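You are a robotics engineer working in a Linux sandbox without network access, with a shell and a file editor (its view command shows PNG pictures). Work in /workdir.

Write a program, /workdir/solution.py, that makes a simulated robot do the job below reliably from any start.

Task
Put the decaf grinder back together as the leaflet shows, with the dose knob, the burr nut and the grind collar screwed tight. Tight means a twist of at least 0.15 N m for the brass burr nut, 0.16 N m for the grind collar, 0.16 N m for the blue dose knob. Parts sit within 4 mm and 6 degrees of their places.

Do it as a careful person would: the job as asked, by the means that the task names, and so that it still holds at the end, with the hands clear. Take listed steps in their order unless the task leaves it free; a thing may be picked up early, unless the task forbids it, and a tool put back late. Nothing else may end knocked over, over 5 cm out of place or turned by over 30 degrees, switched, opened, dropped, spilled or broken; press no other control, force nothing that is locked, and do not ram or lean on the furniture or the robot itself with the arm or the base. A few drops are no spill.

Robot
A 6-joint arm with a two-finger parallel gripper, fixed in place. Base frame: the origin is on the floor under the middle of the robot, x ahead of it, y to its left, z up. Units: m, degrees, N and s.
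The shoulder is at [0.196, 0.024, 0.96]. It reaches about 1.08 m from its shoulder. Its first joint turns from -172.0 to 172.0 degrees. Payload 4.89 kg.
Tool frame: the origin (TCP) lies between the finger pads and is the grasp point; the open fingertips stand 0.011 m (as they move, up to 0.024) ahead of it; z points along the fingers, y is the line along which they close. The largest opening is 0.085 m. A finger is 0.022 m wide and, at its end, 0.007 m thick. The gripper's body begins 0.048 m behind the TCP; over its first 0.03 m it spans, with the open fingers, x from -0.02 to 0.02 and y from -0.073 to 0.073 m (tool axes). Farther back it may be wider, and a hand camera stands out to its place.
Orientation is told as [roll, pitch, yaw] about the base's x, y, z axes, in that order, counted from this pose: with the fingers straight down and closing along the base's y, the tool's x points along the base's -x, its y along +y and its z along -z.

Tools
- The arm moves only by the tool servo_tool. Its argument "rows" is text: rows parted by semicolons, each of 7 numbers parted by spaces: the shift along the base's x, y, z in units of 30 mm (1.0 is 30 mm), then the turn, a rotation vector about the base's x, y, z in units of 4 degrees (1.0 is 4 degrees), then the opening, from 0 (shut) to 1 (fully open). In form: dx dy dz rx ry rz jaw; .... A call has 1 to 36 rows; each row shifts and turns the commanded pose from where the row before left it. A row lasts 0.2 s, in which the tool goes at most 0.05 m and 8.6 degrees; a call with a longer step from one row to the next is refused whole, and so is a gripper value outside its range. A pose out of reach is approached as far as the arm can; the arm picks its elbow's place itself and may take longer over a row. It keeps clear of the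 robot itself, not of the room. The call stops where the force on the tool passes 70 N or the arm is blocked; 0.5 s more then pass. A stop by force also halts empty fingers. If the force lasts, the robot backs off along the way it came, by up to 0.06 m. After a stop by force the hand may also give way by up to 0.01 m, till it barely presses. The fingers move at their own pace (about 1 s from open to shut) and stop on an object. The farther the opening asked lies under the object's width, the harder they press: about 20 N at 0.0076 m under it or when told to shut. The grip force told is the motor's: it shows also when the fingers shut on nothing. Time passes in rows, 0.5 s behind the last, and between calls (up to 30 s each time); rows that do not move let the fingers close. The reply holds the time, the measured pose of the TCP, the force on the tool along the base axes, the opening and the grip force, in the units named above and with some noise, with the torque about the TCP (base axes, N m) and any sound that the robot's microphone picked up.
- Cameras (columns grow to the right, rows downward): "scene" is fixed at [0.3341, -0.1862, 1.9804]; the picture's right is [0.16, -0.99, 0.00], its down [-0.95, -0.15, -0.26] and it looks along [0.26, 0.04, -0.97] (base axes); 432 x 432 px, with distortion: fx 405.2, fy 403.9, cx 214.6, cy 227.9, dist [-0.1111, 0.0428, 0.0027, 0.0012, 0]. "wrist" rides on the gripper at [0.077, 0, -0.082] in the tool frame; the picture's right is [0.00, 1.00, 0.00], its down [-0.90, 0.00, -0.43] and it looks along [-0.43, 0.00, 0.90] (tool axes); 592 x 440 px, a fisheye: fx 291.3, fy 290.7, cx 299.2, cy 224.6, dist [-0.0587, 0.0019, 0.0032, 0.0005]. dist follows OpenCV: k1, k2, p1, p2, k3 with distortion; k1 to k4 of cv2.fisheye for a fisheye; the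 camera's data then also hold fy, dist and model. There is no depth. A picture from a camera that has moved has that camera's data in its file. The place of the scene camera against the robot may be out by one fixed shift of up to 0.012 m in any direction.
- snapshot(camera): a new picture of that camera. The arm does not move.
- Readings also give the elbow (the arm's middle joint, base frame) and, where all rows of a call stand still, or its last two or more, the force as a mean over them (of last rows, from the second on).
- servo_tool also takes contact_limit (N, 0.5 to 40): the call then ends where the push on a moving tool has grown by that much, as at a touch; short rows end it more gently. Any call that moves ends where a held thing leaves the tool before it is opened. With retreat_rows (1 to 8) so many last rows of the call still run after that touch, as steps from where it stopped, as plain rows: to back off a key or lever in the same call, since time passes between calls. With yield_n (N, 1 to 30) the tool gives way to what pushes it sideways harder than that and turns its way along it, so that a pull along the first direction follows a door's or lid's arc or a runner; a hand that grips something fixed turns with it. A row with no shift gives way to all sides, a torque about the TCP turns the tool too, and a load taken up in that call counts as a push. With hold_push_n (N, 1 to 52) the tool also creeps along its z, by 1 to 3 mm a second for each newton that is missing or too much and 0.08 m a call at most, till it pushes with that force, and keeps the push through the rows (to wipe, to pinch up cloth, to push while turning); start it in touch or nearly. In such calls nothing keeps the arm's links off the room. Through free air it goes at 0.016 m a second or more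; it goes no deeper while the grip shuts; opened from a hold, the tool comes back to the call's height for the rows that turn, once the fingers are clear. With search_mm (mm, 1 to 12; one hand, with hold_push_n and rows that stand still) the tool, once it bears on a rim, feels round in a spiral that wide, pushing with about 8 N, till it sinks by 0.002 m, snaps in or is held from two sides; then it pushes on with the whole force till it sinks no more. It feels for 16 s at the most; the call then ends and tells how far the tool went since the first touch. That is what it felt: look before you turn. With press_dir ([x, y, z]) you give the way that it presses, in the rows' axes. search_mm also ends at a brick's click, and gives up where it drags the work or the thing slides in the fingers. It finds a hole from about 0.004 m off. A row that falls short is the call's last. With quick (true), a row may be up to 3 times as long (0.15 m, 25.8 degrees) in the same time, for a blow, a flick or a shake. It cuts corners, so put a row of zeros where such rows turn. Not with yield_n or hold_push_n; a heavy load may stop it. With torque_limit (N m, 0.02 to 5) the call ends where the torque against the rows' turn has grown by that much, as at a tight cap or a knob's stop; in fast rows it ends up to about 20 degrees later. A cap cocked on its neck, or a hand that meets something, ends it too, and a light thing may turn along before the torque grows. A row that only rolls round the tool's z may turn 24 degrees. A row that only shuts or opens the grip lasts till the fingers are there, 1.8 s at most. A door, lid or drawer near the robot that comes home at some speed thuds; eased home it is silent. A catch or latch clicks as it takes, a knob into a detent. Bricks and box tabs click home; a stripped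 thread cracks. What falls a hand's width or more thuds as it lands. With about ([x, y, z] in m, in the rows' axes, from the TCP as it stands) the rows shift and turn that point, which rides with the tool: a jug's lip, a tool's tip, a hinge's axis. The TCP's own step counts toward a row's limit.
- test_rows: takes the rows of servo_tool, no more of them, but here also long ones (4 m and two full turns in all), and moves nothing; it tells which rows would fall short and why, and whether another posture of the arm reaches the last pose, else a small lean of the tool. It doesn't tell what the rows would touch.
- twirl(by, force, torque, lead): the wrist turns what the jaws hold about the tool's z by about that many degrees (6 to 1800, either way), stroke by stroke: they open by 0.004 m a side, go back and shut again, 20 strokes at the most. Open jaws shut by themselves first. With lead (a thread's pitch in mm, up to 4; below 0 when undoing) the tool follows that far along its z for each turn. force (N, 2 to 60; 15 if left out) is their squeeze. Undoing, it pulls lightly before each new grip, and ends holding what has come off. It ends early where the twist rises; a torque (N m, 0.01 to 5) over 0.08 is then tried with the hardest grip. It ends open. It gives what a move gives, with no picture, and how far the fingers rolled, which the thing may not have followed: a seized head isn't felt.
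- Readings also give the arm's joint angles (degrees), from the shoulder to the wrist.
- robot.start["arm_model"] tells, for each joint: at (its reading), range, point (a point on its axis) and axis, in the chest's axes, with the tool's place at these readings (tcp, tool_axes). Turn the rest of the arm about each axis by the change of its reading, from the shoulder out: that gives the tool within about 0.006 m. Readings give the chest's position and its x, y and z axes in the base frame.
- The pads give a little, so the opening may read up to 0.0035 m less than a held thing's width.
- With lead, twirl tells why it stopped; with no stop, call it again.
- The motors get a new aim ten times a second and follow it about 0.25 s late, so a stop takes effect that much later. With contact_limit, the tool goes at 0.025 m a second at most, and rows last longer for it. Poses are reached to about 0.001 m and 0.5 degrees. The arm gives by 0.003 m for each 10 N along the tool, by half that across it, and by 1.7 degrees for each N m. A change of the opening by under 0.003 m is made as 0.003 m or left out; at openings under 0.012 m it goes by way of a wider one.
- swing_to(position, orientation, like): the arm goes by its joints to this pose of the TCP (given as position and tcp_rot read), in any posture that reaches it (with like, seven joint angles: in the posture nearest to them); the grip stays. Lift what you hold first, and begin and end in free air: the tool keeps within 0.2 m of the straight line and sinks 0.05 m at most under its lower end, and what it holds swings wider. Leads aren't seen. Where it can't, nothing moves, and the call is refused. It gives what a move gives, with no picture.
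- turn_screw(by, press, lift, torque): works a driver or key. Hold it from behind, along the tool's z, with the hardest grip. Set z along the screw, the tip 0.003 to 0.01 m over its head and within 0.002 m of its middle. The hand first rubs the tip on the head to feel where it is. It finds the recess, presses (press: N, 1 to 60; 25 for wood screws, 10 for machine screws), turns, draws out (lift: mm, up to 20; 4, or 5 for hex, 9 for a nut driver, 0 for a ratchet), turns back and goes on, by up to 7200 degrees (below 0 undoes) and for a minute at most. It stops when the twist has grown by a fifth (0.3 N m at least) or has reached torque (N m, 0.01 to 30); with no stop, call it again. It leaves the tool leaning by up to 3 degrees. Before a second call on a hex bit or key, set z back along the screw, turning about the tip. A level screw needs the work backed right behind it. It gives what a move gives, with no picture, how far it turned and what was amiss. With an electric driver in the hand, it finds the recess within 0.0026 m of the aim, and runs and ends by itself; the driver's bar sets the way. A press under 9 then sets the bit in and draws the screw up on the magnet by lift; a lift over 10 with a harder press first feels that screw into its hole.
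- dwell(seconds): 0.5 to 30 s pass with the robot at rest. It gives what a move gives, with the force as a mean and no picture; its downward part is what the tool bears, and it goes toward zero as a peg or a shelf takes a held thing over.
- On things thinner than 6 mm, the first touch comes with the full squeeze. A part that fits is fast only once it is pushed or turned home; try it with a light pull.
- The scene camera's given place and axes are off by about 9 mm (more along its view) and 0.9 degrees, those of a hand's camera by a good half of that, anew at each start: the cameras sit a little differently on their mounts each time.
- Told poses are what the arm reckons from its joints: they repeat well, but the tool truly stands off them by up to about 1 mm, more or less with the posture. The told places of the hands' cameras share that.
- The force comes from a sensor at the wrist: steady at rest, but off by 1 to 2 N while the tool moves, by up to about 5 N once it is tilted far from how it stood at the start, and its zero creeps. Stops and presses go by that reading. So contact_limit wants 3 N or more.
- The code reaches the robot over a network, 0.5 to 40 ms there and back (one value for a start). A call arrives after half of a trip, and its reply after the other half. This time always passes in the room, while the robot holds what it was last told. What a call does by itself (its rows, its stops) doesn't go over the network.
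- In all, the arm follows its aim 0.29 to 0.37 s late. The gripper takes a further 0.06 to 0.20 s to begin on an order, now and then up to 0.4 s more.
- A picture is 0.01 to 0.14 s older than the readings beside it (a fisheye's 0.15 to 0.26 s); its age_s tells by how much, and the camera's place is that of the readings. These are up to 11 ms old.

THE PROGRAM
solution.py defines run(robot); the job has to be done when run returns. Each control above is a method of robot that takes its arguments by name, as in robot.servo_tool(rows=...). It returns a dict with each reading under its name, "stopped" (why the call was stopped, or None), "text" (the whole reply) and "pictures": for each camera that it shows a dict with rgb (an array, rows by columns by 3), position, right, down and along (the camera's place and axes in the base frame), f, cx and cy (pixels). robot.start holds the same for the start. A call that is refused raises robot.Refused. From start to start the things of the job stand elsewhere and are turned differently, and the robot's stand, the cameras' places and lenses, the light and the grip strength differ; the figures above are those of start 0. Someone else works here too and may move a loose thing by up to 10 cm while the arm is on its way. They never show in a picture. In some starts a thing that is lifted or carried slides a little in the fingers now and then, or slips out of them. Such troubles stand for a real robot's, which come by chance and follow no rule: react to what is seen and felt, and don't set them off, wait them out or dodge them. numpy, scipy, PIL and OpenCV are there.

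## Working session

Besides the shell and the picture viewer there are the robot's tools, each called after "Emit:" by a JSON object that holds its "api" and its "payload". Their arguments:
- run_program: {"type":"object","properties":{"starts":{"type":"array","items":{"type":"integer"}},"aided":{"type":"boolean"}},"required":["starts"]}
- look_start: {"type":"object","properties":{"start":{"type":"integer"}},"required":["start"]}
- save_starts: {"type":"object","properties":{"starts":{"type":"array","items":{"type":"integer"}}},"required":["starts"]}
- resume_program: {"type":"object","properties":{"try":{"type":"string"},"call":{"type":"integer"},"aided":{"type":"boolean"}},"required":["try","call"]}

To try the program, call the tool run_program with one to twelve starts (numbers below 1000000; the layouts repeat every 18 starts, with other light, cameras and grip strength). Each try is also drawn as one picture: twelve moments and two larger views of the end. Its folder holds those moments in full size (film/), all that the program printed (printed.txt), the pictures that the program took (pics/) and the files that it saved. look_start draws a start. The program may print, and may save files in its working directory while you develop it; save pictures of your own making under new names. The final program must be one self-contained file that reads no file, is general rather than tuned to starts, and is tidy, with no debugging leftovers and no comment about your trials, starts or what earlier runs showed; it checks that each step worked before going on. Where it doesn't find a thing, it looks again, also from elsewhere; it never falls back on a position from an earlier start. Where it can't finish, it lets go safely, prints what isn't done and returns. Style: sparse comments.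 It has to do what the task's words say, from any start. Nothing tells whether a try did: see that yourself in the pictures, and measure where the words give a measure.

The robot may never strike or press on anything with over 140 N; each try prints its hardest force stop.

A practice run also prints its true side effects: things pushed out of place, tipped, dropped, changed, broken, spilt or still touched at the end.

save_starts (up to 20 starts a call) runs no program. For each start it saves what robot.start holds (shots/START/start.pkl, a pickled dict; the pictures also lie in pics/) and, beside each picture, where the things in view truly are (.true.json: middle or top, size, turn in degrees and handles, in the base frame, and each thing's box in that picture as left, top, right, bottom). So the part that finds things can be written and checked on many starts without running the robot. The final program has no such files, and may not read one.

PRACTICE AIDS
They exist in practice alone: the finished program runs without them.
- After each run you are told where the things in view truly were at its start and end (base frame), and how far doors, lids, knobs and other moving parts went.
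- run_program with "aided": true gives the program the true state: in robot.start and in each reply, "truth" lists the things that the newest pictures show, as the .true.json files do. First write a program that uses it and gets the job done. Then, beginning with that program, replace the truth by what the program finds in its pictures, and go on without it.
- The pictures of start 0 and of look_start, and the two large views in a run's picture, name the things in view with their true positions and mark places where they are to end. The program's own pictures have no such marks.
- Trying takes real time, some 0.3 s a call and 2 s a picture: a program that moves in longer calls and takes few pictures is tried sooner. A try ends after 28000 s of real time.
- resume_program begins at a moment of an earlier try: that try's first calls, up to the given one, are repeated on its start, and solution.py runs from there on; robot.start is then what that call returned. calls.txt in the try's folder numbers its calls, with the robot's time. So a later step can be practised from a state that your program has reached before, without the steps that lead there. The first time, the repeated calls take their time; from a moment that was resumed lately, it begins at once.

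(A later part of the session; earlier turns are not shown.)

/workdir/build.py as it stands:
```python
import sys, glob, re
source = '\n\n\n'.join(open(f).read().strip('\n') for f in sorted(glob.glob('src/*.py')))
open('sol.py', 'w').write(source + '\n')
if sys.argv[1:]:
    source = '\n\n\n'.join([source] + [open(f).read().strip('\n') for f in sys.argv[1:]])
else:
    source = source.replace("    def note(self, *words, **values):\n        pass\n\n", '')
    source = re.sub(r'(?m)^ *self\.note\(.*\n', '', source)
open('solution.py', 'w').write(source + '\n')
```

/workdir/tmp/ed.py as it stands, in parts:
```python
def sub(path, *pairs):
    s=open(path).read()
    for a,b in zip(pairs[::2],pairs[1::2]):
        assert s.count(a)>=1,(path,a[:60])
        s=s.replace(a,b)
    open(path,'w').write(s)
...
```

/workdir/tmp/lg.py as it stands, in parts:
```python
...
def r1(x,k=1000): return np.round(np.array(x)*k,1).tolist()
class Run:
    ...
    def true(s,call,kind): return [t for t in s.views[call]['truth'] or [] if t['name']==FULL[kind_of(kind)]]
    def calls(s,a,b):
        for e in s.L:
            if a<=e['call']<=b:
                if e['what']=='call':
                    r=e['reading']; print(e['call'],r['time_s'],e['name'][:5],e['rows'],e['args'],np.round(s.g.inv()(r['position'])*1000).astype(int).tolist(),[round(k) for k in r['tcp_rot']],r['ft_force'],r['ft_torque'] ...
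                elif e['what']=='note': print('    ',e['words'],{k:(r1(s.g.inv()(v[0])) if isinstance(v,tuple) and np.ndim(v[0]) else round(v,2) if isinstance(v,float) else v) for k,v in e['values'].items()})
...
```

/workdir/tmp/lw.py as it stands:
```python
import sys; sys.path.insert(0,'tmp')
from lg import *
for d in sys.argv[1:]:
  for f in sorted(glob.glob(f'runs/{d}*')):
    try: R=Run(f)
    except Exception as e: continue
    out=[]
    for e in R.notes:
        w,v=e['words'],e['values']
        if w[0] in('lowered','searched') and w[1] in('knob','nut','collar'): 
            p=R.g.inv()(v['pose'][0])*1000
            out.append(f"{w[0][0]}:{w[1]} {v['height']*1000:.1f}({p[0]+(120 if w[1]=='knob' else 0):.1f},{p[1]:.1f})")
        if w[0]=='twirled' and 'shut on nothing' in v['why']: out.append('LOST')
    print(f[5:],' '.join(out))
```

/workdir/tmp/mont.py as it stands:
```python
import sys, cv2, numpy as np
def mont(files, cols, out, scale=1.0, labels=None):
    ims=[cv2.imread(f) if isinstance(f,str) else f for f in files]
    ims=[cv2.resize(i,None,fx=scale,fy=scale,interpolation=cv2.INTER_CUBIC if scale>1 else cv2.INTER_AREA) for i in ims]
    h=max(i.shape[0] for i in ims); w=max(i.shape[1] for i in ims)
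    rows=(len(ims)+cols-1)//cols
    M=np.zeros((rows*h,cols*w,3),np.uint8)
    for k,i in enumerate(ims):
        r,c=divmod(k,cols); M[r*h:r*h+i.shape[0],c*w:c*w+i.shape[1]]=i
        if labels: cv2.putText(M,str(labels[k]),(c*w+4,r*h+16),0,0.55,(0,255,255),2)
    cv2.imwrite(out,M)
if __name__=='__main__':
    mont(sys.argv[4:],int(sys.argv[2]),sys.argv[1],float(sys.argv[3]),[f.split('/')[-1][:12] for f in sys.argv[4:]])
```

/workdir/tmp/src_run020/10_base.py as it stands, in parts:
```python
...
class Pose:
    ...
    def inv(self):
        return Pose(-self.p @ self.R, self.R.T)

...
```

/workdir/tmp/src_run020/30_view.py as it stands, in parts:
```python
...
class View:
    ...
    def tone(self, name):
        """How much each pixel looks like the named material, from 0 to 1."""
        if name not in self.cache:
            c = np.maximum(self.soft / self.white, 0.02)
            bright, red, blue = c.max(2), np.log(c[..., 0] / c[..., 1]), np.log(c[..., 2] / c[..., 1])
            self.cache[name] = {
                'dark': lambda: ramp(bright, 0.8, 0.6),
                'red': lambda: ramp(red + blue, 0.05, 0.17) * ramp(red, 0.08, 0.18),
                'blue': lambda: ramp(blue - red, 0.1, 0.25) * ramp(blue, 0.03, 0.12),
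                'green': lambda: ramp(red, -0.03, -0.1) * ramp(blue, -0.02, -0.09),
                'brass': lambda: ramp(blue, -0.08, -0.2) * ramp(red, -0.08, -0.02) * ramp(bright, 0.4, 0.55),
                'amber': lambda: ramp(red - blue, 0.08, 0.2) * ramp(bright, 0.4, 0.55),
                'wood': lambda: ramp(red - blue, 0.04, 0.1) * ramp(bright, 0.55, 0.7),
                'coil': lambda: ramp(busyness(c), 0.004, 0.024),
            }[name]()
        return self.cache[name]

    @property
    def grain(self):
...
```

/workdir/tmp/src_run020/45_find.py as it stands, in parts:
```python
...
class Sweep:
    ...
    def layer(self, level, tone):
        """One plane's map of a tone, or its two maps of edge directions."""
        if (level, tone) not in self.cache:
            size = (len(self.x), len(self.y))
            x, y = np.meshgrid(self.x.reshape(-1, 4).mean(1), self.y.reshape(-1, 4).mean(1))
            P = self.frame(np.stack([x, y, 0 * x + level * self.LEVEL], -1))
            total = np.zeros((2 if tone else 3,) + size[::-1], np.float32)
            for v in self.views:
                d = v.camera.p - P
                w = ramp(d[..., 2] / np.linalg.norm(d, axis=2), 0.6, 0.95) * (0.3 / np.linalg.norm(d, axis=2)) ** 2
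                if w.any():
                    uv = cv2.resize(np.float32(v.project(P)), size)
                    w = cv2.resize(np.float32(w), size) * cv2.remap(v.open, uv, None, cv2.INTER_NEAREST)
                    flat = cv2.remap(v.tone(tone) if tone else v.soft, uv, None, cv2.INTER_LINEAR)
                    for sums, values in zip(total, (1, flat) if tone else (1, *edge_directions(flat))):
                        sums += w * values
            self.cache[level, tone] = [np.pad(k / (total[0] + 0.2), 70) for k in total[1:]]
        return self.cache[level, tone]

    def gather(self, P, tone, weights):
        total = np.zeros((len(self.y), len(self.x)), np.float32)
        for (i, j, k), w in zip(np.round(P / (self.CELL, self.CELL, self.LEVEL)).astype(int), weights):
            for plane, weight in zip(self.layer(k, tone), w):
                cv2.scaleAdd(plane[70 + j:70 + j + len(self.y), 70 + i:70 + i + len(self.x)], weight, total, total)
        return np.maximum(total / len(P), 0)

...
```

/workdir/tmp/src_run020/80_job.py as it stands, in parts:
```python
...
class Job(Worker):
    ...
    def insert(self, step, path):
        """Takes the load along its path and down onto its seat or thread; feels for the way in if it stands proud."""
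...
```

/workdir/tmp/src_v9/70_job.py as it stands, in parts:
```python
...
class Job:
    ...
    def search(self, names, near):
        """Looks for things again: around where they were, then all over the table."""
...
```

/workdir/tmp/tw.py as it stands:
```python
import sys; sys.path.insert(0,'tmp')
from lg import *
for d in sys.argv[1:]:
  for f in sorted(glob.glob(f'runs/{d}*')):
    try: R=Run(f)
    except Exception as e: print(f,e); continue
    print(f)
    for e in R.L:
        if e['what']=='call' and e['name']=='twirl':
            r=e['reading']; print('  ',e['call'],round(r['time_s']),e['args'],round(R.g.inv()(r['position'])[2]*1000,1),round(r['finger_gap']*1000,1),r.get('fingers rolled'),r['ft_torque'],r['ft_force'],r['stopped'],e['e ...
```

```bash
cd /workdir && python3 - <<'E'
import sys; sys.path.insert(0,'tmp')
from ed import *
sub('src/30_view.py',
"            self.cache[name] = {\n","            share = {\n",
"""            }[name]()
        return self.cache[name]
""","""            }[name]()
            self.cache[name] = cv2.convertScaleAbs(share, alpha=255)
        return self.cache[name] * np.float32(1 / 255)
""")
sub('src/45_find.py',
"[np.pad(k / (total[0] + 0.2), 70) for k in total[1:]]","[np.pad(np.int8(np.round(127 * k / (total[0] + 0.2))), 70) for k in total[1:]]",
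'''"""One plane's map of a tone, or its two maps of edge directions."""''','''"""One plane's map of a tone, or its two maps of edge directions, in 127ths."""''',
"""                cv2.scaleAdd(plane[70 + j:70 + j + len(self.y), 70 + i:70 + i + len(self.x)], weight, total, total)
""","""                window = np.float32(plane[70 + j:70 + j + len(self.y), 70 + i:70 + i + len(self.x)])
                cv2.scaleAdd(window, weight / 127, total, total)
""")
E
python3 build.py dev/log.py; python3 tmp/mem.py 020_start93 'hopper lid' nut
```

```text
import (89, 89)
log (93, 93)
12 views (155, 162)
find (250, 256) 16
{'grinder': ([-13, -2, 108], 0.0), 'leaflet': ([243, 350, 138], 0.0), 'wall': ([458, 0, 400], 0.0), 'hopper lid': ([176, -312, 14], 0.85), 'pan': ([-183, -289, 12], 0.84), 'collar': ([55, 300, 29], 0.82), 'burr': ([-253, 12, 13], 0.72), 'board': ([-162, 195, 11], 0.71), 'ring': ([45, -488, 31], 0.63), 'hopper': ([45, -181, 51], 0.6), 'carrier': ([80, 161, 27], 0.48), 'star': ([-124, -159, 13], 0.47), 'doser lid': ([-180, -437, 14], 0.82), 'knob': ([-233, 360, 6], 0.86), 'nut': ([-45, 193, 6], 0.79), 'guard': ([-57, -329, 30], 0.79), 'pin': ([-220, 225, 22], 0.77), 'sweeper': ([-198, -165, 8], 0.69), 'stand': ([44, -180, 6], 0.54), 'spring 1': ([-187, 225, 14], 0.67), 'spring 2': ([-41, 263, 8], 0.63), 'spring 3': ([-5, 133, 8], 0.61)}
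perched hopper lid (237, 275) 24
perched nut (244, 275) 8
```

```bash
cd /workdir && python3 - <<'E'
import sys; sys.path.insert(0,'tmp')
from lg import *
R=Run('020_start90'); print([(e['name'],e['call']) for e in R.states])
a=[e['call'] for e in R.states if e['name'] in('spring 3','carrier')]
import io,contextlib
b=io.StringIO()
with contextlib.redirect_stdout(b): R.calls(*a)
import re
for l in b.getvalue().split('\n'):
    if not re.search(r'servo \d+ \{\} .* $',l): print(l[:200])
last=None
for c in sorted(R.views):
    if a[0]<c<a[1]:
        s=[(r1(R.g.inv()(t['centre'])),t['tilt']) for t in R.true(c,'spring')]
        if s!=last: print(c,s)
        last=s
E
python3 tmp/lw.py 020; python3 tmp/tw.py 020 | awk '/^runs/{printf "\n%s ",$1; next} {printf "%s/%s%s ",$8,$13,($0~/rose to/?"T":"")}'
```

```text
[('pan', 27), ('star', 46), ('sweeper', 66), ('knob', 88), ('ring', 111), ('doser lid', 127), ('burr', 148), ('nut', 163), ('spring 1', 189), ('spring 2', 214), ('spring 3', 235), ('carrier', 393), ('collar', 409), ('pin', 449), ('hopper', 466), ('guard', 483), ('hopper lid', 504)]
     ('sight', 'spring 3') {'score': 0.96, 'newest': 0.97, 'pose': [-150.2, 183.7, 5.6], 'old': [-151.4, 184.0, 5.6], 'up': False}
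     ('sight', 'spring 3') {'score': 0.95, 'newest': 0.94, 'pose': [-150.5, 183.7, 5.6], 'old': [-150.2, 183.7, 5.6], 'up': False}
245 764.3 servo 8 {'contact_limit': 5} [-129, 189, 25] [0, 52, 15] [-0.2, 1.1, -1.8] [-0.14, 0.21, 0.14] 25.0  
     ('gripped', 'spring 3') {'pose': [-150.6, 183.9, 5.6], 'tool': [-129.3, 189.5, 25.0]}
248 771.6 servo 36 {} [-88, 76, 237] [17, 7, 38] [-0.6, 1.0, -1.4] [-0.1, -0.03, 0.03] 0.0 stopped in row 22: the held thing left the tool; the command ['heard: thud']
     ('search', 'spring 3') {'found': (np.float64(0.6198896899055005), array([ 0.61451108, -0.0166132 ,  0.74460111]), 90.0, False)}
     ('sight', 'spring 3') {'score': 0.91, 'newest': 0.92, 'pose': [-104.7, 81.0, 5.6], 'old': [-105.4, 83.5, 5.6], 'up': False}
     ('sight', 'spring 3') {'score': 0.83, 'newest': 0.94, 'pose': [-105.1, 85.0, 5.6], 'old': [-104.7, 81.0, 5.6], 'up': False}
266 809.1 servo 8 {'contact_limit': 5} [-117, 103, 27] [0, 52, 105] [-1.4, -0.6, 1.8] [0.19, 0.0, 0.25] 32.6 stopped in row 8: the force on the tool changed by as much a 
     ('sight', 'spring 3') {'score': 0.65, 'newest': 0.68, 'pose': [-115.7, 86.2, 5.6], 'old': [-105.1, 85.0, 5.6], 'up': False}
     ('search', 'spring 3') {'found': (np.float64(0.5277885648199697), array([ 0.62350932, -0.02171692,  0.74460111]), 90.0, False)}
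     ('sight', 'spring 3') {'score': 0.9, 'newest': 0.91, 'pose': [-97.9, 79.3, 5.6], 'old': [-96.4, 78.4, 5.6], 'up': False}
     ('search', 'spring 3') {'found': (np.float64(0.46580870193949947), array([0.53190414, 0.05356558, 0.74700111]), 0.0, False)}
     ('sight', 'spring 3') {'score': 0.64, 'newest': 0.7, 'pose': [-189.5, 153.7, 8.0], 'old': [-188.0, 153.7, 8.0], 'up': False}
     ('search', 'spring 3') {'found': (np.float64(0.3868462022879828), array([ 0.55995228, -0.06424573,  0.75860111]), 90.0, True)}
     ('sight', 'spring 3') {'score': 0.63, 'newest': 0.62, 'pose': [-157.7, 37.6, 21.6], 'old': [-159.9, 35.9, 19.6], 'up': True}
     ('search', 'spring 3') {'found': None}
     ('search', 'spring 3') {'found': None}
     ('sight', 'spring 3') {'score': 0.69, 'newest': 0.68, 'pose': [-99.1, 83.8, 5.6], 'old': [-97.9, 79.3, 5.6], 'up': False}
     ('search', 'spring 3') {'found': (np.float64(0.399441046433152), array([0.90564191, 0.18575012, 0.73900111]), 0.0, False)}
     ('sight', 'spring 3') {'score': 0.3, 'newest': 0.44, 'pose': [181.8, 272.3, 11.6], 'old': [185.7, 286.0, 0.0], 'up': True}
     ('search', 'spring 3') {'found': None}
     ('sight', 'spring 3') {'score': 0.73, 'newest': 0.92, 'pose': [-98.8, 80.8, 5.6], 'old': [-99.1, 83.8, 5.6], 'up': False}
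359 994.4 servo 8 {'contact_limit': 5} [-106, 99, 26] [0, 52, 90] [-0.1, 3.7, 3.0] [0.06, 0.03, 0.18] 32.6  
     ('gripped', 'spring 3') {'pose': [-99.0, 80.8, 5.6], 'tool': [-106.7, 99.8, 27.2]}
366 1017.8 servo 7 {'contact_limit': 4} [-91, 188, 27] [0, 52, -135] [0.5, -4.0, 0.0] [0.39, -0.02, 0.37] 16.0 stopped in row 7: the force on the tool changed by as much a 
     ('sight', 'spring 3') {'score': 0.97, 'newest': 0.97, 'pose': [-72.2, 195.2, 5.6], 'old': [-84.0, 206.9, 5.6], 'up': False}
     ('sight', 'spring 3') {'score': 0.95, 'newest': 0.93, 'pose': [-72.2, 194.9, 5.6], 'old': [-72.2, 195.2, 5.6], 'up': False}
377 1041.8 servo 7 {'contact_limit': 5} [-83, 207, 28] [0, -30, -45] [-1.2, -0.9, 0.6] [0.14, -0.09, 0.18] 26.2  
     ('gripped', 'spring 3') {'pose': [-71.5, 195.7, 5.6], 'tool': [-83.0, 207.2, 28.6]}
388 1063.8 servo 7 {'contact_limit': 4} [-28, -59, 217] [0, 60, -105] [0.4, -3.3, -1.0] [0.33, -0.05, 0.1] 11.2 stopped in row 7: the force on the tool changed by as much a 
     ('lowered', 'spring 3') {'height': np.float64(0.01), 'pose': [-22.0, -37.2, 200.9]}
389 1082.7 servo 2 {'hold_push_n': 8, 'search_mm': 4, 'press_dir': [0, 0, -1]} [-29, -58, 211] [-1, 61, -110] [-16.7, 4.1, 11.7] [0.51, -0.11, 0.53] 11.2  ['the tool went since the first touch: [-0.00
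     ('searched', 'spring 3') {'height': np.float64(-0.0), 'pose': [-20.8, -36.2, 194.8]}
     ('seen', 'spring 3') {'score': 0.73, 'pose': [-22.0, -38.1, 187.5], 'old': [-22.0, -38.1, 187.5]}

237 [([-142.9, 185.1, 7.0], 90), ([-21.9, 38.2, 197.0], 0)]
247 [([-142.9, 186.1, 7.0], 90), ([-21.9, 38.2, 197.0], 0)]
252 [([-112.9, 86.1, 7.0], 90), ([-21.9, 38.2, 197.0], 0), ([45.1, 0.2, 197.0], 0)]
256 [([-112.9, 86.1, 7.0], 90), ([-21.9, 38.2, 197.0], 0)]
273 [([-106.9, 82.2, 7.0], 90), ([-21.9, 38.2, 197.0], 0)]
279 [([-106.9, 82.2, 7.0], 90), ([-21.9, 38.2, 197.0], 0), ([45.1, 0.2, 197.0], 0)]
283 [([-106.9, 82.2, 7.0], 90), ([-21.9, 38.2, 197.0], 0)]
293 [([-106.9, 82.2, 7.0], 90), ([-21.9, 38.2, 197.0], 0), ([45.1, 0.2, 197.0], 0)]
297 [([-106.9, 82.2, 7.0], 90), ([-21.9, 38.2, 197.0], 0)]
313 [([-106.9, 82.2, 7.0], 90), ([-21.9, 38.2, 197.0], 0), ([45.1, 0.2, 197.0], 0)]
319 [([-21.9, 38.2, 197.0], 0), ([45.1, 0.2, 197.0], 0)]
325 [([-21.9, 38.2, 197.0], 0)]
327 [([-106.9, 82.2, 7.0], 90), ([-21.9, 38.2, 197.0], 0)]
335 [([-106.9, 82.2, 7.0], 90), ([-21.9, 38.2, 197.0], 0), ([45.1, 0.2, 197.0], 0)]
341 [([-21.9, 38.2, 197.0], 0), ([45.1, 0.2, 197.0], 0)]
347 [([-106.9, 82.2, 7.0], 90), ([-21.9, 38.2, 197.0], 0)]
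353 [([-106.9, 82.2, 7.0], 90), ([-21.9, 38.2, 197.0], 0), ([45.1, 0.2, 197.0], 0)]
355 [([-106.9, 82.2, 7.0], 90), ([-21.9, 38.2, 197.0], 0)]
361 [([-106.9, 81.2, 7.0], 89), ([-21.9, 38.2, 197.0], 0)]
370 [([-77.9, 200.2, 7.0], 90), ([-21.9, 38.2, 197.0], 0)]
379 [([-77.9, 201.2, 7.0], 90), ([-21.9, 38.2, 197.0], 0)]
392 [([-21.8, -37.8, 197.0], 180), ([-21.9, 38.2, 197.0], 0), ([45.1, 0.2, 197.0], 0)]
020_start88 l:knob -0.2(0.1,-0.1) l:nut 0.4(0.1,-0.2) l:collar 0.3(0.2,0.0)
020_start89 l:knob 1.5(0.1,-0.5) l:nut -0.3(0.2,-0.2) l:collar -0.1(-0.1,-0.2)
020_start90 l:knob -0.5(0.6,-0.1) l:nut -0.4(0.6,0.3) l:collar -0.3(0.4,0.3)
020_start91 l:knob 0.5(-0.0,-0.3) l:nut 0.3(0.1,-0.2) l:collar 0.2(-0.3,0.3)
020_start93 l:knob 0.0(0.9,0.3) l:nut 1.4(0.2,-0.2) l:collar 0.6(0.3,0.4)
020_start94 l:knob 0.3(0.1,-0.1) l:nut 0.4(0.3,-0.2) l:collar 0.2(0.1,0.2)
020_start95 l:knob 0.1(0.1,0.2) l:nut 0.4(-0.2,0.0) l:collar -0.0(-0.0,0.2)
020_start96 l:knob -0.6(0.6,-0.2) l:nut -0.3(-0.0,-0.8) l:collar -0.6(0.4,-0.6)
020_start97 l:knob -0.6(0.3,0.5) l:nut -0.3(0.1,0.5) l:collar -0.1(0.2,0.5)
020_start98 l:knob 0.2(0.3,-0.1) l:nut 1.1(-0.3,-0.1) l:collar -0.1(0.1,-0.8)
020_start99 l:knob -0.3(0.2,0.6) l:nut 0.3(0.3,0.6) l:collar 1.4(-0.1,0.4)

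runs/020_start88 0.24,/1040.0 0.24,/900.0 0.24,/202.0T 0.24,/1050.0 0.24,/900.0 0.24,/202.0T 0.24,/1050.0 0.24,/19.0T 
runs/020_start89 0.24,/1000.0 0.24,/900.0 0.24,/304.0T 0.24,/1060.0 0.24,/900.0 0.24,/389.0T 0.24,/1050.0 0.24,/33.0T 
runs/020_start90 0.24,/1050.0 0.24,/900.0 0.24,/200.0T 0.24,/1060.0 0.24,/900.0 0.24,/213.0T 0.24,/1060.0 0.24,/6.0T 
runs/020_start91 0.24,/1050.0 0.24,/900.0 0.24,/204.0T 0.24,/1050.0 0.24,/900.0 0.24,/203.0T 0.24,/1020.0 0.24,/39.0T 
runs/020_start92 
runs/020_start93 0.24,/1050.0 0.24,/900.0 0.24,/203.0T 0.24,/1050.0 0.24,/900.0 0.24,/256.0T 0.24,/1020.0 0.24,/40.0T 
runs/020_start94 0.24,/1050.0 0.24,/900.0 0.24,/204.0T 0.24,/1050.0 0.24,/900.0 0.24,/390.0T 0.24,/1050.0 0.24,/19.0T 
runs/020_start95 0.24,/1060.0 0.24,/900.0 0.24,/200.0T 0.24,/1060.0 0.24,/900.0 0.24,/201.0T 0.24,/1010.0 0.24,/73.0T 
runs/020_start96 0.24,/1040.0 0.24,/900.0 0.24,/225.0T 0.24,/1020.0 0.24,/900.0 0.24,/250.0T 0.24,/1050.0 0.24,/17.0T 
runs/020_start97 0.24,/1060.0 0.24,/900.0 0.24,/203.0T 0.24,/1060.0 0.24,/900.0 0.24,/203.0T 0.24,/1060.0 0.24,/1.0T 
runs/020_start98 0.24,/1050.0 0.24,/900.0 0.24,/229.0T 0.24,/1060.0 0.24,/900.0 0.24,/229.0T 0.24,/1050.0 0.24,/19.0T 
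runs/020_start99 0.24,/1050.0 0.24,/900.0 0.24,/225.0T 0.24,/1050.0 0.24,/900.0 0.24,/199.0T 0.24,/1050.0 0.24,/27.0T 
```

```bash
cd /workdir && ls && ls src && python3 build.py && wc -l solution.py && awk 'length>120' solution.py | head
```

```text
build.py
dev
lib0.py
main_leaf.py
main_m.py
main_survey.py
main_t.py
pics
runs
shots
sol.py
solution.py
src
start0
tmp
10_base.py
20_shapes.py
25_parts.py
30_view.py
40_grinder.py
45_find.py
47_scene.py
50_arm.py
55_hand.py
58_grip.py
60_plan.py
70_work.py
80_job.py
90_run.py
2041 solution.py
```

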